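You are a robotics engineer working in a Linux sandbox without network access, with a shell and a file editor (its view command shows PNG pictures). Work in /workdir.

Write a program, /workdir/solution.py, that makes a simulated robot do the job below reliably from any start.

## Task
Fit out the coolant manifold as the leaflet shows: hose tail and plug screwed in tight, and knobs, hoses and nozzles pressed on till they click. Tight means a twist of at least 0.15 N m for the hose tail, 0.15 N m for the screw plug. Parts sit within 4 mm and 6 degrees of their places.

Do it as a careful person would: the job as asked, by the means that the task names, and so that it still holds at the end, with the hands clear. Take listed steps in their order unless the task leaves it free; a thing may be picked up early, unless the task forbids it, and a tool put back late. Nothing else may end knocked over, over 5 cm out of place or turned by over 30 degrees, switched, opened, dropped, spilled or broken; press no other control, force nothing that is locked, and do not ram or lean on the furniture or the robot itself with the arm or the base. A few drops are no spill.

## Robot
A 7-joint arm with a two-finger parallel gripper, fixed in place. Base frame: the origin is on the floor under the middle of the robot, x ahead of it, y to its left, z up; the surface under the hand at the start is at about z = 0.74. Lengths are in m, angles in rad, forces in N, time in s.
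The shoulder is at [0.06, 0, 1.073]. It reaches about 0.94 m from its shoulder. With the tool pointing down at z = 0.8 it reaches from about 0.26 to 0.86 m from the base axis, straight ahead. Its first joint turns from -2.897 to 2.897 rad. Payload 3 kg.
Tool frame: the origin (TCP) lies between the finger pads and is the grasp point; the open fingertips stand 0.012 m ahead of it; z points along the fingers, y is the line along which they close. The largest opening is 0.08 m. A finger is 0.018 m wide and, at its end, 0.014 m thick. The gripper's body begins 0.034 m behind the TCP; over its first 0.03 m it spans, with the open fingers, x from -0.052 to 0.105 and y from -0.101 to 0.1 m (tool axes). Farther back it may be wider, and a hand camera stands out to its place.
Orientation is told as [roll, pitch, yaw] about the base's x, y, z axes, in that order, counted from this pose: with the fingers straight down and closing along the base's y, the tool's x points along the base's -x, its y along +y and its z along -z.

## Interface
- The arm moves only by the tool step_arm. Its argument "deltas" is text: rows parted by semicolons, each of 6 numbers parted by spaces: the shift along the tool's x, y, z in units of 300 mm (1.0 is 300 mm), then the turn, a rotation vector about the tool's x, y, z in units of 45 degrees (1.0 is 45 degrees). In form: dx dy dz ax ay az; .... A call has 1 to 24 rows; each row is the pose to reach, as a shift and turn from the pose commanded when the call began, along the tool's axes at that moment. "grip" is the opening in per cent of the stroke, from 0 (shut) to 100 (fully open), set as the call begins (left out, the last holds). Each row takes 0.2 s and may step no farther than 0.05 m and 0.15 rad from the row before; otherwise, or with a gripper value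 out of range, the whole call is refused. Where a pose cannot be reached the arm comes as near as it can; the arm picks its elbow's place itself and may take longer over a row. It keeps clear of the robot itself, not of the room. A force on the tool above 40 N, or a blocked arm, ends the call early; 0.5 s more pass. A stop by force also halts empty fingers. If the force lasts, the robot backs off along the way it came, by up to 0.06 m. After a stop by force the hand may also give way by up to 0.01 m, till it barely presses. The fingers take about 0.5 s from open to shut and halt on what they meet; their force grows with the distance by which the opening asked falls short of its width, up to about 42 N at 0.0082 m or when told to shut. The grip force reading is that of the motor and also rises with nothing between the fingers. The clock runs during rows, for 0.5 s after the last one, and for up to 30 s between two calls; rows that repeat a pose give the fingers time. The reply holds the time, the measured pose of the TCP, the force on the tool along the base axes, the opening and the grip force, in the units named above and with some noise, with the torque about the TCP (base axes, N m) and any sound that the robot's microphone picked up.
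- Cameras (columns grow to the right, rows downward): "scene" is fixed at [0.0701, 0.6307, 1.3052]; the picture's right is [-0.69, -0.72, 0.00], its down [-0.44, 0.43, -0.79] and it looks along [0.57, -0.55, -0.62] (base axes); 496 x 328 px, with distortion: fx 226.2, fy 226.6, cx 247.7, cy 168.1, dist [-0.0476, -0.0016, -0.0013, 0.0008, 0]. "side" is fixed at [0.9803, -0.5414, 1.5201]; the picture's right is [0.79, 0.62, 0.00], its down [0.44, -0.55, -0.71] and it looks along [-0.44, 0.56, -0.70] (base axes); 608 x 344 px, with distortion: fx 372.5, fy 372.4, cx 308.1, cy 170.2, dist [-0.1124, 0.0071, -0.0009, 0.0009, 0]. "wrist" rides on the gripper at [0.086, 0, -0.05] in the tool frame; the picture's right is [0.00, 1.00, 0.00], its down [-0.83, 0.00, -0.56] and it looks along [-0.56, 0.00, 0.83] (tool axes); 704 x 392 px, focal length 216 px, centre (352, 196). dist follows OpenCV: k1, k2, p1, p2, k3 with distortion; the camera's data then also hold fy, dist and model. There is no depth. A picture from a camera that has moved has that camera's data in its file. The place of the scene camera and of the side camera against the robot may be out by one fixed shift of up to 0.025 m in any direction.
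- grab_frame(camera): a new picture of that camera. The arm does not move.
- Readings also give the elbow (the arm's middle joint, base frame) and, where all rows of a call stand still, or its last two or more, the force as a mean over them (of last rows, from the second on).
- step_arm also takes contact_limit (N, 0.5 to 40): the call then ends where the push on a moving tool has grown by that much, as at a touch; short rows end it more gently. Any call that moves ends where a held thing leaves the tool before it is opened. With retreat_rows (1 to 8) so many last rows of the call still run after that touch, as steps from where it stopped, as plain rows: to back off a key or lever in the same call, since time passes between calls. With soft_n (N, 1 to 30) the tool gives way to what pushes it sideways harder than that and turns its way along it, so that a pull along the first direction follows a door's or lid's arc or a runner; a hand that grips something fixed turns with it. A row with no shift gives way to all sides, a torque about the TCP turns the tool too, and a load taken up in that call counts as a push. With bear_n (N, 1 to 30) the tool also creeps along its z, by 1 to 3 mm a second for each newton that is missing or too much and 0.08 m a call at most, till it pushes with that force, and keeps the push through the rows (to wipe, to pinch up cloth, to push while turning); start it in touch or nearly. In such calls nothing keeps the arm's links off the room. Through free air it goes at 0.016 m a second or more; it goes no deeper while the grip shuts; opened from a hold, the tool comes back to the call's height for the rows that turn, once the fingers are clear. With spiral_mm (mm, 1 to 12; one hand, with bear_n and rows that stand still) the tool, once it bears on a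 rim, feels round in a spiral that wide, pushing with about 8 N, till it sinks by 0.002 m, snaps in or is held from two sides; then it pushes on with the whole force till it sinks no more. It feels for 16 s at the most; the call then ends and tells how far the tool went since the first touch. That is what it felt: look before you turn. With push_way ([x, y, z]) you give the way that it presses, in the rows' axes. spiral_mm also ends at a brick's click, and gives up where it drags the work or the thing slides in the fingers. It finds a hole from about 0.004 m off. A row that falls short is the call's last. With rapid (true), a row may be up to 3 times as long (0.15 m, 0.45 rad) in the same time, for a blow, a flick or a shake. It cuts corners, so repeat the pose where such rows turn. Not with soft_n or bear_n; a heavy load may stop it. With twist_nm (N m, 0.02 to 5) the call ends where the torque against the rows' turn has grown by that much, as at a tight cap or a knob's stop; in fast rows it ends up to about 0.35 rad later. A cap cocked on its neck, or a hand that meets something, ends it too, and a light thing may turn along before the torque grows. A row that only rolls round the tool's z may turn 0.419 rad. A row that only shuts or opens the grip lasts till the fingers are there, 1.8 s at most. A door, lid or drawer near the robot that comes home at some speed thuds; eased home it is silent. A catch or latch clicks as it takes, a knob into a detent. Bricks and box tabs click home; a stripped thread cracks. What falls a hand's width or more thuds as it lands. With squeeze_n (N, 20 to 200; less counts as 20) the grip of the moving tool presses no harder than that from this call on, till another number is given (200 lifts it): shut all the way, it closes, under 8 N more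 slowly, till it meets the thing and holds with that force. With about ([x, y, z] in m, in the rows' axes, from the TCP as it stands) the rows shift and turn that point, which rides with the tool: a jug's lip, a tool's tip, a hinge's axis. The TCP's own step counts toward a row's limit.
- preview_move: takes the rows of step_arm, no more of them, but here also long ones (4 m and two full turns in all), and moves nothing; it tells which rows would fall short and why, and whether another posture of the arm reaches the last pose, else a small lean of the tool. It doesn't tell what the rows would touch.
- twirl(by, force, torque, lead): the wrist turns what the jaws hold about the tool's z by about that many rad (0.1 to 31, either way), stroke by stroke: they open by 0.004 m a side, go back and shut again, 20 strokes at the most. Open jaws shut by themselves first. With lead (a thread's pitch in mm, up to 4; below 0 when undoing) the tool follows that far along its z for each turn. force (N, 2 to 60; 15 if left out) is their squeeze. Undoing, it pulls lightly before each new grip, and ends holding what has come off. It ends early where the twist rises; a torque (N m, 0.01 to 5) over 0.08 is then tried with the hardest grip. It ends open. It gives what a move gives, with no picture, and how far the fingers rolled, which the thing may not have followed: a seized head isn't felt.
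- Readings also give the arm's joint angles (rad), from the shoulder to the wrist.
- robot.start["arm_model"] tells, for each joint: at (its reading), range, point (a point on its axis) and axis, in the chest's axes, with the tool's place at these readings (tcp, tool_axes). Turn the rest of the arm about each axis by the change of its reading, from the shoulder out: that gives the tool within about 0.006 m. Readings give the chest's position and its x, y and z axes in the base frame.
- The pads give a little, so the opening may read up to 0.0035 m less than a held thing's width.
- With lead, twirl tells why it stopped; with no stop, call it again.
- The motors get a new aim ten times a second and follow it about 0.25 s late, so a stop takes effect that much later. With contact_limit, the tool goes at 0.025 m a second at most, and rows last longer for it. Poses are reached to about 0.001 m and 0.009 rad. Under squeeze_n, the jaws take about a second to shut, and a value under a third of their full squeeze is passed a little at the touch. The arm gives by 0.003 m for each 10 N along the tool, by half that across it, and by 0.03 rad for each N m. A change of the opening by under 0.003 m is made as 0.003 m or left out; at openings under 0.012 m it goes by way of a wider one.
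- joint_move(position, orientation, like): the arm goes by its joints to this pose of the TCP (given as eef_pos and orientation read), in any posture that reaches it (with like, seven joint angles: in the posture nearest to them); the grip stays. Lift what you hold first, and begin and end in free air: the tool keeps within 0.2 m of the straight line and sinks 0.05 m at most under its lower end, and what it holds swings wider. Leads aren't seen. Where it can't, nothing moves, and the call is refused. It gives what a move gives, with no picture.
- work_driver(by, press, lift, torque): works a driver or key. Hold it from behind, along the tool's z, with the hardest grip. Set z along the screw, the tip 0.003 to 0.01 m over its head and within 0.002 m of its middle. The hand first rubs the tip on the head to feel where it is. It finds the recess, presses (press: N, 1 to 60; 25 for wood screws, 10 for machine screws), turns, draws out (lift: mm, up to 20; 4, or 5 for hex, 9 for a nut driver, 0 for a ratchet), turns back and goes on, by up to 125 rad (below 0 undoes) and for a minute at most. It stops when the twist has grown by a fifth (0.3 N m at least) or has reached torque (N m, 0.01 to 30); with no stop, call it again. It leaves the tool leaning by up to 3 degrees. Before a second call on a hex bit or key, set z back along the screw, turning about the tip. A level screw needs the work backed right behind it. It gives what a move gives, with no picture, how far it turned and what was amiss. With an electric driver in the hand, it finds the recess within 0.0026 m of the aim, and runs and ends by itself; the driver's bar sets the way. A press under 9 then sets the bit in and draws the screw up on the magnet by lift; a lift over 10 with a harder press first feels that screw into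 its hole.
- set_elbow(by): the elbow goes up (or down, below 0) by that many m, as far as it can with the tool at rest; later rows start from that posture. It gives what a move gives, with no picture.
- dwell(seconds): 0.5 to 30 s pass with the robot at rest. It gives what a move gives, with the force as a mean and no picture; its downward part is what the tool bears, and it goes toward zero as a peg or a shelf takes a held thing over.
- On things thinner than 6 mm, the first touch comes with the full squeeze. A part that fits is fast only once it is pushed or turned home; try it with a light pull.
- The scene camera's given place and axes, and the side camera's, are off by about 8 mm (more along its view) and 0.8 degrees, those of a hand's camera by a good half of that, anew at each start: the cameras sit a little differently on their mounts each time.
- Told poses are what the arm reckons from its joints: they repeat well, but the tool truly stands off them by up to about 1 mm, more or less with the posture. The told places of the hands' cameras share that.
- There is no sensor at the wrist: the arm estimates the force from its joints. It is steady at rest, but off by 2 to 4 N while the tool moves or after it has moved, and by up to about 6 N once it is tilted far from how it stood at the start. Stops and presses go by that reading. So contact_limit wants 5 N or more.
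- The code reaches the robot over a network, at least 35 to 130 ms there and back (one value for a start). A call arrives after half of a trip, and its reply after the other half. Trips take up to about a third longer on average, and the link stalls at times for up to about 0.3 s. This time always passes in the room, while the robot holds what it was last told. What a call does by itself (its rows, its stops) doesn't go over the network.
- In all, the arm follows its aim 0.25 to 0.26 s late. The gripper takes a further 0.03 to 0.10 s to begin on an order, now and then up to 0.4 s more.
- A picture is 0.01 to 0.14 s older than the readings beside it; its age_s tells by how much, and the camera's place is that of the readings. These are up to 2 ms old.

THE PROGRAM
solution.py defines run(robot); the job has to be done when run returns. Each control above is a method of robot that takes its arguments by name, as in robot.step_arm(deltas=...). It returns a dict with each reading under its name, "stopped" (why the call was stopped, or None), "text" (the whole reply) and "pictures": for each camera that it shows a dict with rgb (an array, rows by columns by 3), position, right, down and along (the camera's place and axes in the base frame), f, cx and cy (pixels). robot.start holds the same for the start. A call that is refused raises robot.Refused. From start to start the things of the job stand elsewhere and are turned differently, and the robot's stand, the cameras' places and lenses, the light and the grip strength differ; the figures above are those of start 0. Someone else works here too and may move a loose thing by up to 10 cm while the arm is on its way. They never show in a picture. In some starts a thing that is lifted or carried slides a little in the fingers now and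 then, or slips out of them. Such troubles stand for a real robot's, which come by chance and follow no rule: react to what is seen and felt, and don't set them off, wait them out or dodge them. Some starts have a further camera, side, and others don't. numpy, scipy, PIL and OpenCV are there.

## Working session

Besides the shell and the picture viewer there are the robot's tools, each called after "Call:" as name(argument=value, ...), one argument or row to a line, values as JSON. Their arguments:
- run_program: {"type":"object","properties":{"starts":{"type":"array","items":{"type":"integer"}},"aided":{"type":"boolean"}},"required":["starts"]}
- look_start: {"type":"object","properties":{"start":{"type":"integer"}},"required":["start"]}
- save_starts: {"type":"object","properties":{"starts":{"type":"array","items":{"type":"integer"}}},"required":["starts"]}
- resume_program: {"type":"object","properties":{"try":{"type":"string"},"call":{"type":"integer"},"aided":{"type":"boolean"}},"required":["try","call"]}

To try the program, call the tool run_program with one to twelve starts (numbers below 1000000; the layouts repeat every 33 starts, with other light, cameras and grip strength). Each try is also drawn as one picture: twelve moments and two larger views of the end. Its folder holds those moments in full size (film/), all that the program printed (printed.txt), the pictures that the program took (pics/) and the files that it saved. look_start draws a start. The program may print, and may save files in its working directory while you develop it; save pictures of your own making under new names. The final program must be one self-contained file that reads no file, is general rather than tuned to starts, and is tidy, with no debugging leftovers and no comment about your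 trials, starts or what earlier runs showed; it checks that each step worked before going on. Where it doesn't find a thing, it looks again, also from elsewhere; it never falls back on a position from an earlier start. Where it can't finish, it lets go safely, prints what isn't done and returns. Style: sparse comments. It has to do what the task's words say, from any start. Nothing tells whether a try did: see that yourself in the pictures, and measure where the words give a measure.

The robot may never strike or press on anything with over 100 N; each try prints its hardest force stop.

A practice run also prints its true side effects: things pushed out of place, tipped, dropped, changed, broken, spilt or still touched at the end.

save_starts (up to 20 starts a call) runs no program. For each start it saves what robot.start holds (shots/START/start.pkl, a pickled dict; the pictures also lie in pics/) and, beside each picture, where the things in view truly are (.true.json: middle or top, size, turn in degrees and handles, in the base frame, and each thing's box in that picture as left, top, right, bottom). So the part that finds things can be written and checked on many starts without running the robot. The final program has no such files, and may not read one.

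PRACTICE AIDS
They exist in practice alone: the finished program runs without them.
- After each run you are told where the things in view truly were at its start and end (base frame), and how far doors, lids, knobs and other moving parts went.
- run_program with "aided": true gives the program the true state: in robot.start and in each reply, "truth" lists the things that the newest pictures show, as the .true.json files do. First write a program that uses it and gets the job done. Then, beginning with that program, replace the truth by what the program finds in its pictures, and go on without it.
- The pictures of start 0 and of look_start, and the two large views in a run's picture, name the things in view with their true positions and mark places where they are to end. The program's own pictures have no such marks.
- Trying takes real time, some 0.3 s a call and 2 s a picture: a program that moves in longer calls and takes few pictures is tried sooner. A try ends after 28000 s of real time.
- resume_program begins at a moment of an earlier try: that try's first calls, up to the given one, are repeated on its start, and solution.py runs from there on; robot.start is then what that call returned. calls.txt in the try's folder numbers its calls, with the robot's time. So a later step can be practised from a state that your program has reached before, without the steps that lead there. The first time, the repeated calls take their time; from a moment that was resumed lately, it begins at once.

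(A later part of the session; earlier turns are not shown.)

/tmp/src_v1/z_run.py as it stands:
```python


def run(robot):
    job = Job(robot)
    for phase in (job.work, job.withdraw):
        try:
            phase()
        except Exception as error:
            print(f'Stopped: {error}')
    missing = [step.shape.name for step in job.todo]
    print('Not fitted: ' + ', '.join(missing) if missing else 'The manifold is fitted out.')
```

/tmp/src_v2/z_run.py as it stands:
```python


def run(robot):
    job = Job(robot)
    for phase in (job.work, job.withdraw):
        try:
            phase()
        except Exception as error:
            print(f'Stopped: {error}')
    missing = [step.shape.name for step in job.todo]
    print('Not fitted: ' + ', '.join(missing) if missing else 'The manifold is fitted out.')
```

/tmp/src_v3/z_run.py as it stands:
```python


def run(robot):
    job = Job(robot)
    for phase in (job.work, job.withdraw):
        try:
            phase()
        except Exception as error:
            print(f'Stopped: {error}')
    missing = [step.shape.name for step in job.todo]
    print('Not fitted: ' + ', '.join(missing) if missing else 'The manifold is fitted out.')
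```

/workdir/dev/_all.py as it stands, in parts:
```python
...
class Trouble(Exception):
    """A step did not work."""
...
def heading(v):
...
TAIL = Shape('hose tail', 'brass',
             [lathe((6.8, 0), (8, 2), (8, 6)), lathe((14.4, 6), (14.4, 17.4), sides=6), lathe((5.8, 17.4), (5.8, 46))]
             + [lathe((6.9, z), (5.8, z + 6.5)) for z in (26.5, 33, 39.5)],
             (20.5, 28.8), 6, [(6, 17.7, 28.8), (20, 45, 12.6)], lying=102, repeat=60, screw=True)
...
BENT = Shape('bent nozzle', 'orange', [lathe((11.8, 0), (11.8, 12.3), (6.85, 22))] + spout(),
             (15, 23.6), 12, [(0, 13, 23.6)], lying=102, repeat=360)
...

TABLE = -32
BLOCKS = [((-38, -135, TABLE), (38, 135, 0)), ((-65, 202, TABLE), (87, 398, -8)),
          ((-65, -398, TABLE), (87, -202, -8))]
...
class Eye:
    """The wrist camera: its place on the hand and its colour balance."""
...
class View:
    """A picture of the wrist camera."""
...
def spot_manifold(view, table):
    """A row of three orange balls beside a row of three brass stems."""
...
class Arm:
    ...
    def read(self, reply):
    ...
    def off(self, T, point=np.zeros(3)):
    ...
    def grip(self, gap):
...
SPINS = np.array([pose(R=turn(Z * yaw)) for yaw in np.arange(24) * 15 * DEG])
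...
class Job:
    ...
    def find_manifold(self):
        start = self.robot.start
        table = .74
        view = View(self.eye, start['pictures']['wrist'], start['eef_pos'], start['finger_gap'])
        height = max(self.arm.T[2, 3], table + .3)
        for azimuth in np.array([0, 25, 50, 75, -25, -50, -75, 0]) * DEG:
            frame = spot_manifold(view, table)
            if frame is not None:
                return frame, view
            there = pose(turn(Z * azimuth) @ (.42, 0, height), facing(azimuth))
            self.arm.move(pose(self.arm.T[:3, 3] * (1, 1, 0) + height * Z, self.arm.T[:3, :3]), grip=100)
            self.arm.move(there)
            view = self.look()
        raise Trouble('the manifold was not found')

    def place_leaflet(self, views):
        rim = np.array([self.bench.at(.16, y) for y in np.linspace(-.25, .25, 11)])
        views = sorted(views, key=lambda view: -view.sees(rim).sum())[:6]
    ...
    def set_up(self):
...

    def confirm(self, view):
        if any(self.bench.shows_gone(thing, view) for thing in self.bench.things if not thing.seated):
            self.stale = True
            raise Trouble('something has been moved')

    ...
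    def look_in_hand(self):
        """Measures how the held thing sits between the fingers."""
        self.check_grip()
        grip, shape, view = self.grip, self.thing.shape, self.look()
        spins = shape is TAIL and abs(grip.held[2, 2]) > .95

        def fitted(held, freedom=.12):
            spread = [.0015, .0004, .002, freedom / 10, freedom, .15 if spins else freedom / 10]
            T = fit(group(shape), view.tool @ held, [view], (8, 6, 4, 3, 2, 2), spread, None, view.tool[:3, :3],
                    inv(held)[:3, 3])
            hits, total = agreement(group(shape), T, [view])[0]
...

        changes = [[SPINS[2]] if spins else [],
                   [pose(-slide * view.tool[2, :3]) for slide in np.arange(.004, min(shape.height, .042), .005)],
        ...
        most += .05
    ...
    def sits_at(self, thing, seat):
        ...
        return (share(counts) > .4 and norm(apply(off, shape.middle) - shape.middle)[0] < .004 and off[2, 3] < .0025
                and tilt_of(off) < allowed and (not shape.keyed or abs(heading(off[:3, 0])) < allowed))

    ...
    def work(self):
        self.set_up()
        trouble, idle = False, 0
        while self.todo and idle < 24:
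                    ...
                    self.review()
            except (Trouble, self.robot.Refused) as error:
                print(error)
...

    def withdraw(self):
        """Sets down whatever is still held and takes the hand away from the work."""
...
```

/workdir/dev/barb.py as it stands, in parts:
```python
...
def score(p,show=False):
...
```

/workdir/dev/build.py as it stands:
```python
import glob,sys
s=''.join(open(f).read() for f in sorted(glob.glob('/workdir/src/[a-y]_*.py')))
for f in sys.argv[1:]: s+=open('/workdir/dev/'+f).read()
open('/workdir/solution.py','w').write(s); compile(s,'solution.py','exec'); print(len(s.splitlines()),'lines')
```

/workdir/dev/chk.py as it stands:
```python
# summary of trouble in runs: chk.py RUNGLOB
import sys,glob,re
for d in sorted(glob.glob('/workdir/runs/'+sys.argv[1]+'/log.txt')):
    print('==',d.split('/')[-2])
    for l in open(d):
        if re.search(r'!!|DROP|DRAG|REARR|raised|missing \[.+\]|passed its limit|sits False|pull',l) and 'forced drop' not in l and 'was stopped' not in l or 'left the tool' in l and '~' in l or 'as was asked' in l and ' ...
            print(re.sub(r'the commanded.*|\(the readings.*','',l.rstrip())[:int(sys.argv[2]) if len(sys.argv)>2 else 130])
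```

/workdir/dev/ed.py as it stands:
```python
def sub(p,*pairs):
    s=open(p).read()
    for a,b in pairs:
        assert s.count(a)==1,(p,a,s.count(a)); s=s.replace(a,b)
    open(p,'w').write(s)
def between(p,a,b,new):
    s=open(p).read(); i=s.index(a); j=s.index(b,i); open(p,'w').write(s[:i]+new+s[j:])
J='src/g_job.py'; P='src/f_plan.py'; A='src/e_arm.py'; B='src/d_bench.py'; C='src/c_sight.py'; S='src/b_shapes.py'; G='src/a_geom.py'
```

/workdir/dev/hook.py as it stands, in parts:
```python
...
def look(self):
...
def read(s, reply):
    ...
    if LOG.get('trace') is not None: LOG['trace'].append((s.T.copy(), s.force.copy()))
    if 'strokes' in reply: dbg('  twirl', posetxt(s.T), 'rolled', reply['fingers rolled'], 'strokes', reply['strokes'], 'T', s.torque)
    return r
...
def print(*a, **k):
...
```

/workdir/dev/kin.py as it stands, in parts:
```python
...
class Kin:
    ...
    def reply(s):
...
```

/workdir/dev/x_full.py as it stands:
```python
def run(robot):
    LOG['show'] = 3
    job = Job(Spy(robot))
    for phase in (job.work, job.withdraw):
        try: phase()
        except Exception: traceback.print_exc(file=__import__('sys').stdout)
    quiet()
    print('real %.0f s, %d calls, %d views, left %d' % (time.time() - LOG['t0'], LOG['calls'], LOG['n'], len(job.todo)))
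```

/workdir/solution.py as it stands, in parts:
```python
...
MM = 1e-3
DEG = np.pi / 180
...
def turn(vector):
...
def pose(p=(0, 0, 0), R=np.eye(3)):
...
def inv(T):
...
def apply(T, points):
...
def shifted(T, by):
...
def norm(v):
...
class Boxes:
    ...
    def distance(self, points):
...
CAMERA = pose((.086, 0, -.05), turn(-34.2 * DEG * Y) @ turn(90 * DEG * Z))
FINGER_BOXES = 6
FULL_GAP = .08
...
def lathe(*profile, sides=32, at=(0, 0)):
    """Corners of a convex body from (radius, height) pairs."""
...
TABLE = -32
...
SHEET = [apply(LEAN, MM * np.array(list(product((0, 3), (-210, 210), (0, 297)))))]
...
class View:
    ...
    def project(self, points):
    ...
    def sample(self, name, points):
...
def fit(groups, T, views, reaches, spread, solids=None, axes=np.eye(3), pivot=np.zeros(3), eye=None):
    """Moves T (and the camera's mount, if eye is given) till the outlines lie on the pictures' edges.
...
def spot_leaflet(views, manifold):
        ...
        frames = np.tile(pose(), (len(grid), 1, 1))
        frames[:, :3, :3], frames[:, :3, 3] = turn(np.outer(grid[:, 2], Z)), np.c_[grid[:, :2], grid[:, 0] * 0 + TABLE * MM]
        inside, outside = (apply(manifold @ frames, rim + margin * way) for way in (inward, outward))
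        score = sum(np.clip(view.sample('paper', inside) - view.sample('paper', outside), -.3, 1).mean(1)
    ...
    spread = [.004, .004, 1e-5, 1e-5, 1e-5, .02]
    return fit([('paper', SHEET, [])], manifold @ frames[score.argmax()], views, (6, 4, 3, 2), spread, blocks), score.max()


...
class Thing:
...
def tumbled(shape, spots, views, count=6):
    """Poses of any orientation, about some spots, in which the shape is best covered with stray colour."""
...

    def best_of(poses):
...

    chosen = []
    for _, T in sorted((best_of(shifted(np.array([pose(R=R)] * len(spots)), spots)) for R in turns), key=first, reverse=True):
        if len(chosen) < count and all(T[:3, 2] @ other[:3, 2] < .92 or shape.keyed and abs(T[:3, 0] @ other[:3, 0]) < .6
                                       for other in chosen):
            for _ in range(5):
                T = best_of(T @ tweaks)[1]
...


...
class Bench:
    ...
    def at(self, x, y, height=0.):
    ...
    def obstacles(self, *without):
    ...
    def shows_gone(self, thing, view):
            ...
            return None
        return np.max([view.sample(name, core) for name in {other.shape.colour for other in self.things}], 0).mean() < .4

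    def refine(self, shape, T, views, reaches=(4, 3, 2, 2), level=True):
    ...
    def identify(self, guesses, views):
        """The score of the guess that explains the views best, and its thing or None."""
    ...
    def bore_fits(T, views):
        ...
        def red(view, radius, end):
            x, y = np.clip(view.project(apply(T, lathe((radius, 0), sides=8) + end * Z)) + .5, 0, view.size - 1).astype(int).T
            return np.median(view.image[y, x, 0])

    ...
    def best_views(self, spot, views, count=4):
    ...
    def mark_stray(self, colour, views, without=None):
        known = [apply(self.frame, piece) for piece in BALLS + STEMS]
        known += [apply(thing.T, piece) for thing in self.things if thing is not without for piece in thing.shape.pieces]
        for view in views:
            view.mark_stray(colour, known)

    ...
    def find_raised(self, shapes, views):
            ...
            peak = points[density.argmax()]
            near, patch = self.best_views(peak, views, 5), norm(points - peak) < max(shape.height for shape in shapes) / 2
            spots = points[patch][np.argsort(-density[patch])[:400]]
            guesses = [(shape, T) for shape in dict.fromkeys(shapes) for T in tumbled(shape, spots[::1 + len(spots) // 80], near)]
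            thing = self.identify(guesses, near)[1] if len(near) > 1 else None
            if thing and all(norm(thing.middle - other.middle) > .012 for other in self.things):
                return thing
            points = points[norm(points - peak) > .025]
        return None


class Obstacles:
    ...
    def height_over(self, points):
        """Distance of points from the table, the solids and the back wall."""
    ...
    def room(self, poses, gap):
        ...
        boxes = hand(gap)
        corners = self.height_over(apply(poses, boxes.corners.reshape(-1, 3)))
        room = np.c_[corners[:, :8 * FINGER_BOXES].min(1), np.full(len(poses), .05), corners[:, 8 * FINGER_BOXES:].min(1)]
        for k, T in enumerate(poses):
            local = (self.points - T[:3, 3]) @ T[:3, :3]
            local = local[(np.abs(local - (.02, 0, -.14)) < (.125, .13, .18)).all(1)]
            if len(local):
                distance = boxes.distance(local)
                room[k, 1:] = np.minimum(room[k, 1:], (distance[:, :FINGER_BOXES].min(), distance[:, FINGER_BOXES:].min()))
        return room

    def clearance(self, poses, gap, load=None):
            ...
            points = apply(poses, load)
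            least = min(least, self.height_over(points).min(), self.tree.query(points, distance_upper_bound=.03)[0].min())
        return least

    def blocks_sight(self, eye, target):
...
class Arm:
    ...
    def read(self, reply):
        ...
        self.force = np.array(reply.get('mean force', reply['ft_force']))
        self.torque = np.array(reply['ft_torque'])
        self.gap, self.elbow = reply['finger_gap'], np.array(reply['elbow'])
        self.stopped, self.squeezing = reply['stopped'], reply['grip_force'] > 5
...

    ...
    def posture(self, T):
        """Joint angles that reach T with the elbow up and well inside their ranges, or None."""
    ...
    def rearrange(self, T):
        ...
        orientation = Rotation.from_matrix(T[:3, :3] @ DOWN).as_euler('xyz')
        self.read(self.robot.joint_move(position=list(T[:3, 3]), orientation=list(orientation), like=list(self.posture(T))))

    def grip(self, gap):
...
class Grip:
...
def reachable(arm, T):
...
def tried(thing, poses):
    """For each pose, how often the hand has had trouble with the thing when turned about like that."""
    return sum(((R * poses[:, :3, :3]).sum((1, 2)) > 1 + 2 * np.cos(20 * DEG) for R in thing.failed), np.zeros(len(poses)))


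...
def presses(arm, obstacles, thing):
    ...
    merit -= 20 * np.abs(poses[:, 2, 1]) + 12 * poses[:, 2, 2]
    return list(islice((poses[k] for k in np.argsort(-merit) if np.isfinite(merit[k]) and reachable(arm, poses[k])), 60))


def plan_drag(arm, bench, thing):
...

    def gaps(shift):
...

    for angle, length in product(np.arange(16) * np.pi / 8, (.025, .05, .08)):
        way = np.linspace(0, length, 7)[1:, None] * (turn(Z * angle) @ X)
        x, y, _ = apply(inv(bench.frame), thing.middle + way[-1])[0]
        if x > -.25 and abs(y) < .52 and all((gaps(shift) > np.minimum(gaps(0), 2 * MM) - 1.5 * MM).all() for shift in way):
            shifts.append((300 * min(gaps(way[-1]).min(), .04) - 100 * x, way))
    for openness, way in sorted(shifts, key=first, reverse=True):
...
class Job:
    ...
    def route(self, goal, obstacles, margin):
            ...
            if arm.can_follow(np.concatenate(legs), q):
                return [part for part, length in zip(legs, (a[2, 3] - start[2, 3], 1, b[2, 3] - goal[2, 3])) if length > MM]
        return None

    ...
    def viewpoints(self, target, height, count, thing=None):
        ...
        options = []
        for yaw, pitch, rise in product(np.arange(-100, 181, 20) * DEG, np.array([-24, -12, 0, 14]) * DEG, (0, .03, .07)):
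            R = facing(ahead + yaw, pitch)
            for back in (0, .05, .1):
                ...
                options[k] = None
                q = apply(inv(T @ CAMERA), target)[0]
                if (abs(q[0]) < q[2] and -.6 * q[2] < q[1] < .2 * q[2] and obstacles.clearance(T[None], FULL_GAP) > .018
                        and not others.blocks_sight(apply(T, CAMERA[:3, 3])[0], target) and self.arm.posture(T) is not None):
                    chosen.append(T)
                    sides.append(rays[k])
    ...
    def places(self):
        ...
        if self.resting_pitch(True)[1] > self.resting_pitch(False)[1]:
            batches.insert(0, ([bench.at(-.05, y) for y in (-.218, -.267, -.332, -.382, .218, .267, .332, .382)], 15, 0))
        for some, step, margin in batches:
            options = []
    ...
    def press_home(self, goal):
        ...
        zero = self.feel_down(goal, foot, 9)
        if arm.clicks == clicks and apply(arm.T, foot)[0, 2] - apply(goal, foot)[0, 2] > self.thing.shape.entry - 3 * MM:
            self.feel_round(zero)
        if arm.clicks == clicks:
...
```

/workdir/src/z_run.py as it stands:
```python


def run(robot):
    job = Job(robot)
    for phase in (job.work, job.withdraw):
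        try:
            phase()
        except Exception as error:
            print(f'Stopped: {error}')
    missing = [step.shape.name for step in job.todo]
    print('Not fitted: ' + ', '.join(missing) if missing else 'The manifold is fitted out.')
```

```bash
cd /workdir; cat > /tmp/e2.py <<'EOF'
exec(open('dev/ed.py').read())
sub(J,("        spins = shape is TAIL and abs(grip.held[2, 2]) > .95\n",
"        spout_in_sight = shape is BENT and grip.held[0, 1] < -.3\n        spins = (shape is TAIL or spout_in_sight) and abs(grip.held[2, 2]) > .95\n"),
("changes = [[SPINS[2]] if spins else [],","changes = [SPINS[[1, -1]] if spins else [],"),
("(not shape.keyed or abs(heading(off[:3, 0])) < allowed))","(not shape.keyed or abs(heading(off[:3, 0])) < .75 * allowed))"))
EOF
OMP_NUM_THREADS=1 python3 dev/ihtest.py '021*' | tail -22; python3 /tmp/e2.py; echo; OMP_NUM_THREADS=1 python3 dev/ihtest.py '021*' | tail -22
```

```text
start316 60 knob [ 0.8 -0.2  2.8] tilt 0.2 vs 0 [118 146] gap 28.1
start316 66 short hose [ 0.2 -1.8  3.1] tilt 0.3 vs 0 [161 243] gap 22.4
start316 67 short hose [-0.2 -1.3  3. ] tilt 0.4 vs 0 [180 233] gap 22.4
start316 73 medium hose [ 0.3 -1.2  3.6] tilt 0.3 vs 0 [197 256] gap 22.0
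start316 74 medium hose [-0.4 -0.6  2.5] tilt 0.0 vs 0 [206 257] gap 22.0
start316 87 round nozzle [-0.  -1.4  3.7] tilt 0.5 vs 0 [155 180] gap 22.8
start316 88 round nozzle [ 0.6 -1.   3.1] tilt 0.3 vs 1 [123 146] gap 22.4
start316 95 flat nozzle [-0.5 -0.7  2.8] tilt 0.3 vs 0 [123 175] gap 8.0
start316 101 bent nozzle [ 0.5 -0.9  2.7] tilt 0.3 vs 0 [187 237] gap 23.2
start316 102 bent nozzle [-0.6 -0.5  2.9] tilt 0.4 vs 0 [182 237] gap 23.2
_start74 29 hose tail [ 1.4 -1.7  1.2] tilt 0.3 vs 6 [61 69] gap 11.9
_start74 97 knob [-0.   0.6 -0.3] tilt 0.3 vs 3 [127 145] gap 28.1
_start74 148 round nozzle [-0.1 -0.7  3.1] tilt 5.0 vs 7 [127 142] gap 22.9
hose tail 22 median [1.24 0.38 0.71 0.06] p10 score 0.54
plug 14 median [1.41 0.22 0.64 0.11] p10 score 0.49
knob 43 median [1.3  0.36 0.72 0.03] p10 score 0.66
short hose 8 median [0.73 0.3  0.64 0.15] p10 score 0.57
medium hose 8 median [0.74 0.22 0.73 0.05] p10 score 0.71
long hose 8 median [0.75 0.16 0.78 0.06] p10 score 0.76
round nozzle 13 median [1.17 0.41 0.77 0.02] p10 score 0.72
flat nozzle 11 median [0.98 0.23 0.63 0.19] p10 score 0.43
bent nozzle 6 median [1.43 0.32 0.72 0.05] p10 score 0.61

start316 60 knob [ 0.8 -0.2  2.8] tilt 0.2 vs 0 [118 146] gap 28.1
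start316 66 short hose [ 0.2 -1.8  3.1] tilt 0.3 vs 0 [161 243] gap 22.4
start316 67 short hose [-0.2 -1.3  3. ] tilt 0.4 vs 0 [180 233] gap 22.4
start316 73 medium hose [ 0.3 -1.2  3.6] tilt 0.3 vs 0 [197 256] gap 22.0
start316 74 medium hose [-0.4 -0.6  2.5] tilt 0.0 vs 0 [206 257] gap 22.0
start316 87 round nozzle [-0.  -1.4  3.7] tilt 0.5 vs 0 [155 180] gap 22.8
start316 88 round nozzle [ 0.6 -1.   3.1] tilt 0.3 vs 1 [123 146] gap 22.4
start316 95 flat nozzle [-0.5 -0.7  2.8] tilt 0.3 vs 0 [123 175] gap 8.0
start316 101 bent nozzle [ 0.6 -0.9  2.7] tilt 0.3 vs 0 [187 237] gap 23.2
start316 102 bent nozzle [-0.7 -0.6  3. ] tilt 0.4 vs 0 [177 238] gap 23.2
_start74 29 hose tail [ 1.4 -1.7  1.2] tilt 0.3 vs 6 [61 69] gap 11.9
_start74 97 knob [-0.   0.6 -0.3] tilt 0.3 vs 3 [127 145] gap 28.1
_start74 148 round nozzle [-0.1 -0.7  3.1] tilt 5.0 vs 7 [127 142] gap 22.9
hose tail 22 median [1.24 0.38 0.71 0.05] p10 score 0.54
plug 14 median [1.41 0.22 0.64 0.11] p10 score 0.49
knob 43 median [1.3  0.36 0.72 0.03] p10 score 0.66
short hose 8 median [0.73 0.3  0.64 0.16] p10 score 0.57
medium hose 8 median [0.74 0.22 0.73 0.05] p10 score 0.71
long hose 8 median [0.75 0.16 0.78 0.06] p10 score 0.76
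round nozzle 13 median [1.17 0.41 0.77 0.03] p10 score 0.72
flat nozzle 11 median [0.98 0.23 0.63 0.19] p10 score 0.43
bent nozzle 6 median [0.95 0.32 0.71 0.05] p10 score 0.63
```

```bash
cd /workdir; awk 'length>120{print FILENAME": "FNR": "length}' src/*.py; python3 dev/build.py hook.py x_full.py
```

```text
src/c_sight.py: 262: 124
src/c_sight.py: 269: 123
src/d_bench.py: 46: 126
src/d_bench.py: 47: 121
src/d_bench.py: 118: 121
src/d_bench.py: 163: 126
src/d_bench.py: 238: 121
src/d_bench.py: 267: 122
src/d_bench.py: 269: 130
src/d_bench.py: 296: 122
src/d_bench.py: 302: 123
src/d_bench.py: 309: 122
src/e_arm.py: 147: 124
src/f_plan.py: 52: 123
src/f_plan.py: 219: 121
src/f_plan.py: 238: 124
src/g_job.py: 46: 124
src/g_job.py: 82: 122
src/g_job.py: 97: 125
src/g_job.py: 360: 121
src/g_job.py: 493: 121
2040 lines
```

Call:
run_program(
  starts=[74,67,101,135],
  aided=true,
)

```text
start 74: the program ran to its end; ended at 1738 s after 861 calls; force stops 0; side effects: none; picture: runs/022_start74/film.png
truly, at the start (base frame, m): hose tail middle [0.733, 0.365, 0.751], turned 143.0 degrees; screw plug middle [0.656, 0.273, 0.749], turned 155.0 degrees; tap knob middle [0.769, 0.262, 0.773], turned -58.0 degrees; tap knob middle [0.815, 0.233, 0.773], turned -31.0 degrees; tap knob middle [0.792, 0.181, 0.773], turned -52.0 degrees; short hose middle [0.439, 0.63, 0.8], turned -45.0 degrees; medium hose middle [0.347, 0.722, 0.82], turned -45.0 degrees; long hose middle [0.393, 0.676, 0.84], turned -45.0 degrees; round nozzle middle [0.393, 0.605, 0.787], turned -43.0 degrees; flat nozzle middle [0.34, 0.623, 0.789], turned -45.0 degrees; bent nozzle middle [0.299, 0.664, 0.786], turned -45.0 degrees
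truly, at the end (base frame, m): hose tail middle [0.492, 0.509, 0.789], turned -164.0 degrees; screw plug middle [0.651, 0.351, 0.775], turned -25.0 degrees; tap knob middle [0.557, 0.415, 0.789], turned -29.0 degrees; tap knob middle [0.518, 0.454, 0.789], turned -1.0 degrees; tap knob middle [0.595, 0.376, 0.789], turned 13.0 degrees; short hose middle [0.547, 0.483, 0.816], turned -135.0 degrees; medium hose middle [0.586, 0.444, 0.836], turned -103.0 degrees; long hose middle [0.624, 0.405, 0.856], turned 0.0 degrees; round nozzle middle [0.547, 0.483, 0.863], turned 31.0 degrees; flat nozzle middle [0.586, 0.444, 0.905], turned -46.0 degrees; bent nozzle middle [0.63, 0.4, 0.942], turned -44.0 degrees
[343] the arm was stopped: stopped in row 9: the held thing left the tool; the commanded pose is now the measured one
[861] real 1575 s, 861 calls, 133 views, left 0

start 67: the program ran to its end; ended at 1480 s after 739 calls; force stops 0; side effects: none; picture: runs/022_start67/film.png
truly, at the start (base frame, m): hose tail middle [0.821, 0.192, 0.751], turned -72.0 degrees; screw plug middle [0.591, 0.534, 0.749], turned 148.0 degrees; tap knob middle [0.645, 0.36, 0.773], turned -55.0 degrees; tap knob middle [0.681, 0.318, 0.773], turned -48.0 degrees; tap knob middle [0.704, 0.258, 0.773], turned -45.0 degrees; short hose middle [0.333, 0.736, 0.8], turned -45.0 degrees; medium hose middle [0.241, 0.828, 0.82], turned -45.0 degrees; long hose middle [0.287, 0.782, 0.84], turned -45.0 degrees; round nozzle middle [0.28, 0.683, 0.787], turned -45.0 degrees; flat nozzle middle [0.234, 0.729, 0.789], turned -45.0 degrees; bent nozzle middle [0.193, 0.77, 0.786], turned -45.0 degrees
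truly, at the end (base frame, m): hose tail middle [0.386, 0.615, 0.789], turned -106.0 degrees; screw plug middle [0.545, 0.457, 0.775], turned -87.0 degrees; tap knob middle [0.412, 0.56, 0.789], turned -85.0 degrees; tap knob middle [0.451, 0.521, 0.789], turned -48.0 degrees; tap knob middle [0.489, 0.482, 0.789], turned -104.0 degrees; short hose middle [0.441, 0.589, 0.816], turned 119.0 degrees; medium hose middle [0.48, 0.55, 0.836], turned -90.0 degrees; long hose middle [0.518, 0.511, 0.856], turned -33.0 degrees; round nozzle middle [0.441, 0.589, 0.863], turned 76.0 degrees; flat nozzle middle [0.48, 0.55, 0.905], turned -46.0 degrees; bent nozzle middle [0.524, 0.506, 0.942], turned -44.0 degrees
[380] the short hose stayed behind
[739] real 1190 s, 739 calls, 109 views, left 0

start 101: the program ran to its end; ended at 1494 s after 726 calls; force stops 0; side effects: none; picture: runs/022_start101/film.png
truly, at the start (base frame, m): hose tail middle [0.78, -0.142, 0.751], turned -97.0 degrees; screw plug middle [0.573, -0.192, 0.749], turned 149.0 degrees; tap knob middle [0.659, -0.146, 0.773], turned -83.0 degrees; tap knob middle [0.683, -0.24, 0.773], turned -78.0 degrees; tap knob middle [0.631, -0.265, 0.773], turned -90.0 degrees; short hose middle [0.705, 0.335, 0.8], turned -90.0 degrees; medium hose middle [0.705, 0.465, 0.82], turned -90.0 degrees; long hose middle [0.705, 0.4, 0.84], turned -90.0 degrees; round nozzle middle [0.657, 0.339, 0.787], turned -84.0 degrees; flat nozzle middle [0.631, 0.4, 0.789], turned -90.0 degrees; bent nozzle middle [0.631, 0.458, 0.786], turned -90.0 degrees
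truly, at the end (base frame, m): hose tail middle [0.658, 0.212, 0.789], turned 59.0 degrees; screw plug middle [0.658, -0.012, 0.775], turned -134.0 degrees; tap knob middle [0.637, 0.155, 0.789], turned -114.0 degrees; tap knob middle [0.637, 0.045, 0.789], turned -49.0 degrees; tap knob middle [0.637, 0.1, 0.789], turned -119.0 degrees; short hose middle [0.678, 0.155, 0.816], turned -180.0 degrees; medium hose middle [0.678, 0.1, 0.836], turned -148.0 degrees; long hose middle [0.678, 0.045, 0.856], turned -90.0 degrees; round nozzle middle [0.678, 0.155, 0.863], turned 9.0 degrees; flat nozzle middle [0.678, 0.1, 0.905], turned -90.0 degrees; bent nozzle middle [0.678, 0.038, 0.942], turned -89.0 degrees
[726] real 1201 s, 726 calls, 111 views, left 0

start 135: the program ran to its end; ended at 1419 s after 701 calls; force stops 0; side effects: none; picture: runs/022_start135/film.png
truly, at the start (base frame, m): hose tail middle [0.82, 0.074, 0.751], turned -150.0 degrees; screw plug middle [0.511, 0.328, 0.749], turned 178.0 degrees; tap knob middle [0.775, 0.301, 0.773], turned -48.0 degrees; tap knob middle [0.781, 0.207, 0.773], turned -67.0 degrees; tap knob middle [0.828, 0.179, 0.773], turned -49.0 degrees; short hose middle [0.439, 0.63, 0.8], turned -45.0 degrees; medium hose middle [0.347, 0.722, 0.82], turned -45.0 degrees; long hose middle [0.393, 0.676, 0.84], turned -45.0 degrees; round nozzle middle [0.386, 0.577, 0.787], turned -45.0 degrees; flat nozzle middle [0.34, 0.623, 0.789], turned -45.0 degrees; bent nozzle middle [0.299, 0.664, 0.786], turned -45.0 degrees
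truly, at the end (base frame, m): hose tail middle [0.492, 0.509, 0.789], turned -135.0 degrees; screw plug middle [0.651, 0.351, 0.775], turned -69.0 degrees; tap knob middle [0.557, 0.415, 0.789], turned -93.0 degrees; tap knob middle [0.518, 0.454, 0.789], turned -22.0 degrees; tap knob middle [0.595, 0.376, 0.789], turned 11.0 degrees; short hose middle [0.547, 0.483, 0.816], turned -135.0 degrees; medium hose middle [0.586, 0.444, 0.836], turned -103.0 degrees; long hose middle [0.624, 0.405, 0.856], turned 0.0 degrees; round nozzle middle [0.547, 0.483, 0.863], turned 89.0 degrees; flat nozzle middle [0.586, 0.444, 0.905], turned -45.0 degrees; bent nozzle middle [0.63, 0.4, 0.942], turned -44.0 degrees; leaflet middle [0.703, 0.596, 0.873], turned -54.0 degrees
[701] real 1143 s, 701 calls, 105 views, left 0
```

```bash
cd /workdir; python3 dev/chk.py '022*' | cut -c1-200; grep -n "spiral\|feel 35" runs/022_start74/log.txt | cut -c1-150 | head -20; grep -h "sits" runs/022*/log.txt | grep -E "bent|flat" | cut -c1-170; grep -n "stayed behind" -B8 runs/022_start67/log.txt | cut -c1-200
```

```text
== 022_start101
[726] !! real 1201 s, 726 calls, 111 views, left 0
== 022_start135
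[701] !! real 1143 s, 701 calls, 105 views, left 0
== 022_start67
[380] !! the short hose stayed behind
[739] !! real 1190 s, 739 calls, 109 views, left 0
== 022_start74
[343]    ~ step_arm t 828.8 None stopped in row 9: the held thing left the tool; 
[861] !! real 1575 s, 861 calls, 133 views, left 0
41:[163]   spiral [0.493  0.5085 0.7904] None
56:[207]   spiral [0.6511 0.35   0.7909] None
71:[264]   feel 35 n=6 0.1,0.2,3.6:-2,-2,22 0.2,0.2,3.5:-5,-4,25 0.1,0.2,2.5:0,0,26
80:[319]   feel 35 n=5 0.4,0.4,3.3:-2,-2,20 0.4,0.5,3.2:-0,-1,21 0.1,0.0,2.3:-2,-0,26
113:[493]   spiral [0.5962 0.3764 0.795 ] None
115:[501]   feel 35 n=8 -0.1,0.1,3.3:-3,-2,22 -0.1,0.2,3.3:-1,-1,23 -0.3,-0.1,2.4:-2,-3,24
124:[563]   feel 35 n=8 -0.9,-0.2,3.9:-2,-1,25 -0.8,-0.2,3.9:-3,-2,26 -1.0,-0.6,2.8:-3,-1,27
133:[620]   feel 35 n=5 0.3,0.5,3.9:-2,-1,18 0.3,0.4,3.7:-1,-0,19 -0.8,-0.5,2.9:-7,-4,22
142:[680]   feel 35 n=5 0.4,1.3,4.1:0,-0,20 0.2,0.8,3.6:-2,2,20 -1.1,-0.4,2.9:-2,-3,22
151:[737]   feel 35 n=6 0.0,-0.5,7.2:0,-3,19 0.0,-0.6,6.7:-3,-1,20 0.1,-1.0,3.1:1,0,17
160:[792]   feel 35 n=5 -0.1,-0.4,7.2:0,1,16 -0.0,-0.3,6.9:-1,-0,18 -0.2,-0.7,2.9:-3,-2,16
169:[844]   feel 35 n=5 -0.6,0.6,7.1:-3,-1,16 -0.6,0.6,6.8:-4,-1,18 -1.1,0.1,2.8:-1,2,15
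[664] sits True 0.99 off [-0.6 -0.   1.2] flat nozzle at [0.678  0.0999 0.9066] tilt 0.2 head -0 | err [ 0.  -0.1  1.6] tilt 0 yaw -90.0
[719] sits True 0.99 off [-0.2 -0.   0.2] bent nozzle at [0.6781 0.038  0.9427] tilt 0.6 head 1 | err [ 0.1 -0.   0.7] tilt 0 yaw -89.0
[642] sits True 0.94 off [ 0.3 -0.2  0.5] flat nozzle at [0.5861 0.4437 0.9058] tilt 0.3 head 45 | err [ 0.1 -0.3  0.8] tilt 0 yaw -45.0
[694] sits True 0.91 off [ 0.2 -0.2  0.7] bent nozzle at [0.6297 0.3998 0.9424] tilt 0.8 head 46 | err [-0.3 -0.2  0.4] tilt 0 yaw -44.0
[676] sits True 0.91 off [0.1 0.2 1.5] flat nozzle at [0.4792 0.5504 0.9064] tilt 0.3 head 44 | err [-0.8  0.4  1.4] tilt 0 yaw -46.0
[731] sits True 0.90 off [0.  0.  0.4] bent nozzle at [0.523  0.5064 0.9426] tilt 1.0 head 46 | err [-1.   0.4  0.6] tilt 0 yaw -44.0
[802] sits True 0.93 off [-0.3 -0.2  0.8] flat nozzle at [0.5861 0.4441 0.9045] tilt 0.4 head 44 | err [ 0.1  0.1 -0.5] tilt 0 yaw -46.0
[854] sits True 0.99 off [ 0.1  0.3 -0.3] bent nozzle at [0.63   0.4003 0.9406] tilt 0.6 head 46 | err [ 0.   0.3 -1.4] tilt 1 yaw -44.0
81-[339]   feel 35 n=6 0.5,0.5,2.7:1,-0,22 0.5,0.5,2.6:0,-1,24 0.4,0.5,1.7:-1,-2,26
82-[351] sits True 0.98 off [-0.1  0.   0.6] knob at [0.4889 0.4823 0.7903] tilt 0.6 head -60 | err [-0.1  0.3  1.3] tilt 0 yaw -104.0
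83-[351]  knob fitted
84-[355] locate short hose at [0.3325 0.7355 0.8007] tilt 0.0 head 0 | err [-0.5 -0.5  0.7] tilt 0 yaw -45.0 v [60, 61]
85-[355] pick [0.3325 0.7355 0.8127] yaw 135 pitch -12 roll 0 w 23.8 open 36.8 foot [10. -0. 47.] axis [-12.   0.] merit 25 
86-[372]   inhand v63 [128 189] foot [15.4  0.6 75.3] axis [-12.  -0.] gap 14.8  err [-0.5  0.4  0. ] tilt 1 yaw -46.0
87-[373]   feel 4.5 n=1 0.0,0.0,-6.7:0,0,0
88-[376]   feel 4.5 n=3 -0.1,-0.1,5.2:-1,-1,1 -0.1,-0.1,5.2:-1,-1,3 -0.1,0.0,5.2:-2,-2,6
89:[380] !! the short hose stayed behind
```

View /workdir/runs/022_start135/film.png

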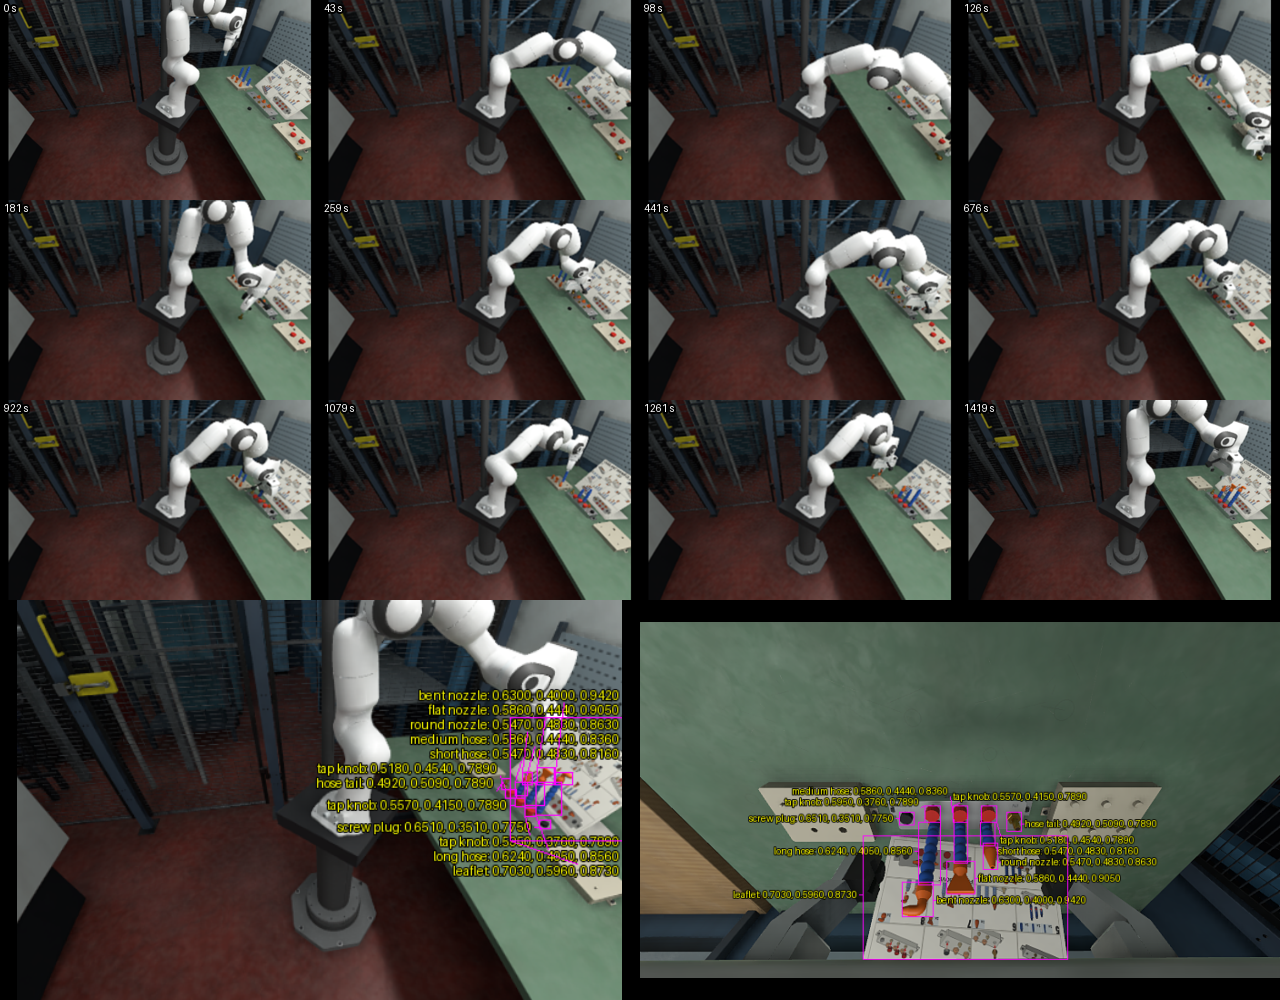

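```bash
cd /workdir; cat > /tmp/e3.py <<'EOF'
exec(open('dev/ed.py').read())
sub(C,
("""        frames[:, :3, :3], frames[:, :3, 3] = turn(np.outer(grid[:, 2], Z)), np.c_[grid[:, :2], grid[:, 0] * 0 + TABLE * MM]
""","""        frames[:, :3, :3], frames[:, :2, 3], frames[:, 2, 3] = turn(np.outer(grid[:, 2], Z)), grid[:, :2], TABLE * MM
"""),
("""    return fit([('paper', SHEET, [])], manifold @ frames[score.argmax()], views, (6, 4, 3, 2), spread, blocks), score.max()
""","""    leaflet = fit([('paper', SHEET, [])], manifold @ frames[score.argmax()], views, (6, 4, 3, 2), spread, blocks)
    return leaflet, score.max()
"""))
sub(B,
("""    chosen = []
    for _, T in sorted((best_of(shifted(np.array([pose(R=R)] * len(spots)), spots)) for R in turns), key=first, reverse=True):
        if len(chosen) < count and all(T[:3, 2] @ other[:3, 2] < .92 or shape.keyed and abs(T[:3, 0] @ other[:3, 0]) < .6
                                       for other in chosen):
""","""    def differ(a, b):
        return a[:3, 2] @ b[:3, 2] < .92 or (shape.keyed and abs(a[:3, 0] @ b[:3, 0]) < .6)

    rough = [best_of(shifted(np.array([pose(R=R)] * len(spots)), spots)) for R in turns]
    chosen = []
    for _, T in sorted(rough, key=first, reverse=True):
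        if len(chosen) < count and all(differ(T, other) for other in chosen):
"""),
("""        return np.max([view.sample(name, core) for name in {other.shape.colour for other in self.things}], 0).mean() < .4
""","""        colours = {other.shape.colour for other in self.things}
        return np.max([view.sample(colour, core) for colour in colours], 0).mean() < .4
"""),
("""            x, y = np.clip(view.project(apply(T, lathe((radius, 0), sides=8) + end * Z)) + .5, 0, view.size - 1).astype(int).T
""","""            ring = apply(T, lathe((radius, 0), sides=8) + end * Z)
            x, y = np.clip(view.project(ring) + .5, 0, view.size - 1).astype(int).T
"""),
("""        known += [apply(thing.T, piece) for thing in self.things if thing is not without for piece in thing.shape.pieces]
""","""        known += [apply(thing.T, piece) for thing in self.things if thing is not without
                  for piece in thing.shape.pieces]
"""),
("""            near, patch = self.best_views(peak, views, 5), norm(points - peak) < max(shape.height for shape in shapes) / 2
            spots = points[patch][np.argsort(-density[patch])[:400]]
            guesses = [(shape, T) for shape in dict.fromkeys(shapes) for T in tumbled(shape, spots[::1 + len(spots) // 80], near)]
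            thing = self.identify(guesses, near)[1] if len(near) > 1 else None
            if thing and all(norm(thing.middle - other.middle) > .012 for other in self.things):
                return thing
""","""            near = self.best_views(peak, views, 5)
            if len(near) > 1:
                patch = norm(points - peak) < max(shape.height for shape in shapes) / 2
                spots = points[patch][np.argsort(-density[patch])[:400]]
                spots = spots[::1 + len(spots) // 80]
                guesses = [(shape, T) for shape in dict.fromkeys(shapes) for T in tumbled(shape, spots, near)]
                thing = self.identify(guesses, near)[1]
                if thing and all(norm(thing.middle - other.middle) > .012 for other in self.things):
                    return thing
"""),
("""        corners = self.height_over(apply(poses, boxes.corners.reshape(-1, 3)))
        room = np.c_[corners[:, :8 * FINGER_BOXES].min(1), np.full(len(poses), .05), corners[:, 8 * FINGER_BOXES:].min(1)]
""","""        corners = self.height_over(apply(poses, boxes.corners.reshape(-1, 3)))
        fingers, body = np.split(corners, [8 * FINGER_BOXES], 1)
        room = np.c_[fingers.min(1), np.full(len(poses), .05), body.min(1)]
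"""),
("""                distance = boxes.distance(local)
                room[k, 1:] = np.minimum(room[k, 1:], (distance[:, :FINGER_BOXES].min(), distance[:, FINGER_BOXES:].min()))
""","""                fingers, body = np.split(boxes.distance(local), [FINGER_BOXES], 1)
                room[k, 1:] = np.minimum(room[k, 1:], (fingers.min(), body.min()))
"""),
("""            least = min(least, self.height_over(points).min(), self.tree.query(points, distance_upper_bound=.03)[0].min())
""","""            from_parts = self.tree.query(points, distance_upper_bound=.03)[0]
            least = min(least, self.height_over(points).min(), from_parts.min())
"""))
sub(A,
("""        self.read(self.robot.joint_move(position=list(T[:3, 3]), orientation=list(orientation), like=list(self.posture(T))))
""","""        self.read(self.robot.joint_move(position=T[:3, 3].tolist(), orientation=orientation.tolist(),
                                        like=self.posture(T).tolist()))
"""),
("""        self.torque = np.array(reply['ft_torque'])
""",""))
sub(P,
("""    return sum(((R * poses[:, :3, :3]).sum((1, 2)) > 1 + 2 * np.cos(20 * DEG) for R in thing.failed), np.zeros(len(poses)))
""","""    alike = [(R * poses[:, :3, :3]).sum((1, 2)) > 1 + 2 * np.cos(20 * DEG) for R in thing.failed]
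    return sum(alike, np.zeros(len(poses)))
"""),
("""    return list(islice((poses[k] for k in np.argsort(-merit) if np.isfinite(merit[k]) and reachable(arm, poses[k])), 60))
""","""    ranked = [poses[k] for k in np.argsort(-merit) if np.isfinite(merit[k])]
    return list(islice((T for T in ranked if reachable(arm, T)), 60))
"""),
("""        if x > -.25 and abs(y) < .52 and all((gaps(shift) > np.minimum(gaps(0), 2 * MM) - 1.5 * MM).all() for shift in way):
""","""        if x > -.25 and abs(y) < .52 and all((gaps(shift) > needed).all() for shift in way):
"""),
("""    for angle, length in product(np.arange(16)""","""    needed = np.minimum(gaps(0), 2 * MM) - 1.5 * MM
    for angle, length in product(np.arange(16)"""))
sub(J,
("""                return [part for part, length in zip(legs, (a[2, 3] - start[2, 3], 1, b[2, 3] - goal[2, 3])) if length > MM]
""","""                lengths = (a[2, 3] - start[2, 3], 1, b[2, 3] - goal[2, 3])
                return [part for part, length in zip(legs, lengths) if length > MM]
"""),
("""                q = apply(inv(T @ CAMERA), target)[0]
                if (abs(q[0]) < q[2] and -.6 * q[2] < q[1] < .2 * q[2] and obstacles.clearance(T[None], FULL_GAP) > .018
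                        and not others.blocks_sight(apply(T, CAMERA[:3, 3])[0], target) and self.arm.posture(T) is not None):
""","""                x, y, z = apply(inv(T @ CAMERA), target)[0]
                if (abs(x) < z and -.6 * z < y < .2 * z and obstacles.clearance(T[None], FULL_GAP) > .018
                        and not others.blocks_sight(apply(T, CAMERA[:3, 3])[0], target)
                        and self.arm.posture(T) is not None):
"""),
("""        for yaw, pitch, rise in product(np.arange(-100, 181, 20) * DEG, np.array([-24, -12, 0, 14]) * DEG, (0, .03, .07)):
""","""        yaws, pitches = np.arange(-100, 181, 20) * DEG, np.array([-24, -12, 0, 14]) * DEG
        for yaw, pitch, rise in product(yaws, pitches, (0, .03, .07)):
"""),
("""            batches.insert(0, ([bench.at(-.05, y) for y in (-.218, -.267, -.332, -.382, .218, .267, .332, .382)], 15, 0))
""","""            rims = [bench.at(-.05, side * y) for side in (-1, 1) for y in (.218, .267, .332, .382)]
            batches.insert(0, (rims, 15, 0))
"""),
("""        if arm.clicks == clicks and apply(arm.T, foot)[0, 2] - apply(goal, foot)[0, 2] > self.thing.shape.entry - 3 * MM:
""","""        left = apply(arm.T, foot)[0, 2] - apply(goal, foot)[0, 2]
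        if arm.clicks == clicks and left > self.thing.shape.entry - 3 * MM:
"""))
EOF
python3 /tmp/e3.py; sed -i "s/, 'T', s.torque)/)/" dev/hook.py; awk 'length>120{print FILENAME": "FNR": "length}' src/*.py; python3 dev/build.py ../src/z_run.py; python3 -m pyflakes solution.py 2>&1 | head; python3 - <<'EOF'
import ast,re
s=open('/workdir/solution.py').read(); t=ast.parse(s)
names=[n.name for n in ast.walk(t) if isinstance(n,(ast.FunctionDef,ast.ClassDef))]
for n in t.body:
    if isinstance(n,ast.Assign):
        names+=[x.id for tt in n.targets for x in ast.walk(tt) if isinstance(x,ast.Name)]
    if isinstance(n,(ast.Import,ast.ImportFrom)): names+=[(a.asname or a.name) for a in n.names]
attrs={n.attr for n in ast.walk(t) if isinstance(n,ast.Attribute) and isinstance(n.ctx,ast.Store)}
loads={n.attr for n in ast.walk(t) if isinstance(n,ast.Attribute) and isinstance(n.ctx,ast.Load)}
print('unused',[n for n in names if len(re.findall(r'\b'+n+r'\b',s))<2],attrs-loads)
EOF
grep -n "#" solution.py | cut -c1-140
```

```text
1965 lines
python3.13: No module named pyflakes
unused ['run'] set()
26:# ---------------------------------------------------------------- geometry
149:# ---------------------------------------------------------------- the things
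266:# The leaflet in its order: picture number, shape, foot of the seated part, the hose it sits on.
275:# ---------------------------------------------------------------- pictures
545:# ---------------------------------------------------------------- the bench
691:        # Plug and knob have much the same outline either way up.
870:# ---------------------------------------------------------------- the arm
952:        # A steeply leaning hand keeps off the straight wrist, where the arm can flip over.
1020:# ---------------------------------------------------------------- choosing grips
1272:# ---------------------------------------------------------------- the job
1282:    # ---- getting about
1385:    # ---- finding things
1489:    # ---- handling
1554:        # A lean too small to measure counts as none.
1682:    # ---- fitting
```

```bash
cd /workdir; python3 - <<'EOF'
import glob,re,collections,numpy as np
res=collections.defaultdict(list)
for f in sorted(glob.glob('runs/01[4-9]*/log.txt')+glob.glob('runs/02*/log.txt')):
    name=None; per=[]
    for l in open(f):
        m=re.search(r'locate (\w+( hose| nozzle)?)',l)
        if m: name=m[1]
        m=re.search(r'feel 35 n=(\d+) (.*)',l)
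        if m and int(m[1])>1:
            z=[float(r.split(':')[1].split(',')[2]) for r in m[2].split()]
            res[name].append(max(z[:-1])); per.append(int(max(z[:-1])))
    print(f.split('/')[1],per)
for k,v in res.items(): print(k,len(v),np.percentile(v,[0,10,50,90,100]))
EOF
```

```text
014_start0 [21, 21, 22, 23, 21, 18, 20, 22, 22]
014_start5 [22, 17, 17, 16, 26, 24, 23, 21, 19]
015_start13 [25, 23, 18, 24, 17, 24, 18, 18, 18]
015_start15 [17, 24, 14, 24, 19, 21, 17, 17, 16]
015_start4 [14, 21, 18, 18, 18, 20, 13, 22, 15]
015_start9 [14, 23, 20, 20, 22, 17, 23, 17, 22]
016_start35 [20, 22, 18, 22, 23, 19, 14, 13, 15]
016_start36 [13, 25, 18, 18, 20, 24, 21, 22, 23]
016_start39 [22, 22, 27, 20, 19, 23, 15, 21, 16]
016_start40 [16, 21, 24, 20, 20, 22, 20, 14, 15]
017_start109 [16, 19, 14, 24, 23, 23, 24]
017_start143 [19, 13, 19, 22, 16, 17, 15, 17, 19]
017_start177 [20, 21, 19, 17, 16, 20, 22, 24, 21]
017_start214 [23, 25, 23, 23, 19, 22, 24, 21, 20]
017_start248 [20, 21, 16, 17, 26, 22, 22, 16, 23]
017_start282 [23, 22, 19, 25, 18, 16, 17, 22, 17]
017_start316 [19, 15, 23, 22, 16, 19, 20, 20]
017_start74 [24, 23, 18, 24, 22, 21, 24]
018_start33 []
018_start37 []
019_start33 []
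019_start37 [12, 13, 22, 20, 19, 20, 23, 17, 22]
020_start14 [17, 22, 22, 24, 23, 19, 25]
020_start33 [19, 16, 17, 22, 18, 18, 22, 18, 17, 33]
021_start109 [20, 18, 17, 20, 24, 21, 21, 18, 30]
021_start14 [18, 13, 21, 20, 22, 23, 19, 23]
021_start316 [21, 20, 23, 23, 17, 19, 19, 19, 17]
021_start74 [22, 20, 19, 25, 24, 21, 24, 22, 21, 15]
022_start101 [26, 22, 24, 20, 22, 21, 21, 17, 23]
022_start135 [24, 22, 21, 22, 24, 27, 17, 19, 17]
022_start67 [16, 19, 24, 16, 19, 19, 18, 17, 20]
022_start74 [25, 21, 23, 26, 19, 20, 20, 18, 18]
knob 84 [12.  14.3 20.  24.  27. ]
short hose 29 [16.  17.8 22.  24.2 26. ]
medium hose 29 [16. 17. 20. 24. 26.]
long hose 29 [16.  16.8 21.  24.  27. ]
round nozzle 30 [13. 15. 21. 24. 24.]
flat nozzle 27 [13.  16.6 19.  22.  24. ]
bent nozzle 27 [15.  15.  19.  23.8 33. ]
```

```bash
cd /workdir; cat > /tmp/e4.py <<'EOF'
exec(open('dev/ed.py').read())
sub(J,
("""        start = self.robot.start
        table = .74
        view = View(self.eye, start['pictures']['wrist'], start['eef_pos'], start['finger_gap'])
        height = max(self.arm.T[2, 3], table + .3)
        for azimuth in np.array([0, 25, 50, 75, -25, -50, -75, 0]) * DEG:
            frame = spot_manifold(view, table)
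""","""        view = self.look()
        height = max(self.arm.T[2, 3], ROUGH_TABLE + .3)
        for azimuth in np.array([0, 25, 50, 75, -25, -50, -75, 0]) * DEG:
            frame = spot_manifold(view, ROUGH_TABLE)
"""),
("""    def confirm(self, view):""","""    def prepare(self):
        for _ in range(3):
            try:
                return self.set_up()
            except Trouble as error:
                print(error)
                self.withdraw()
                self.eye, self.bench = Eye(self.robot.start), None
        raise Trouble('the bench could not be made out')

    def confirm(self, view):"""),
("""        self.set_up()
        trouble, idle""","""        self.prepare()
        trouble, idle"""),
("except (Trouble, self.robot.Refused) as error:","except (Trouble, ValueError, self.robot.Refused) as error:"))
sub(S,("TABLE = -32\n","ROUGH_TABLE = .74\nTABLE = -32\n"))
EOF
python3 /tmp/e4.py; python3 dev/build.py hook.py x_full.py x_drop.py
```

```text
2115 lines
```

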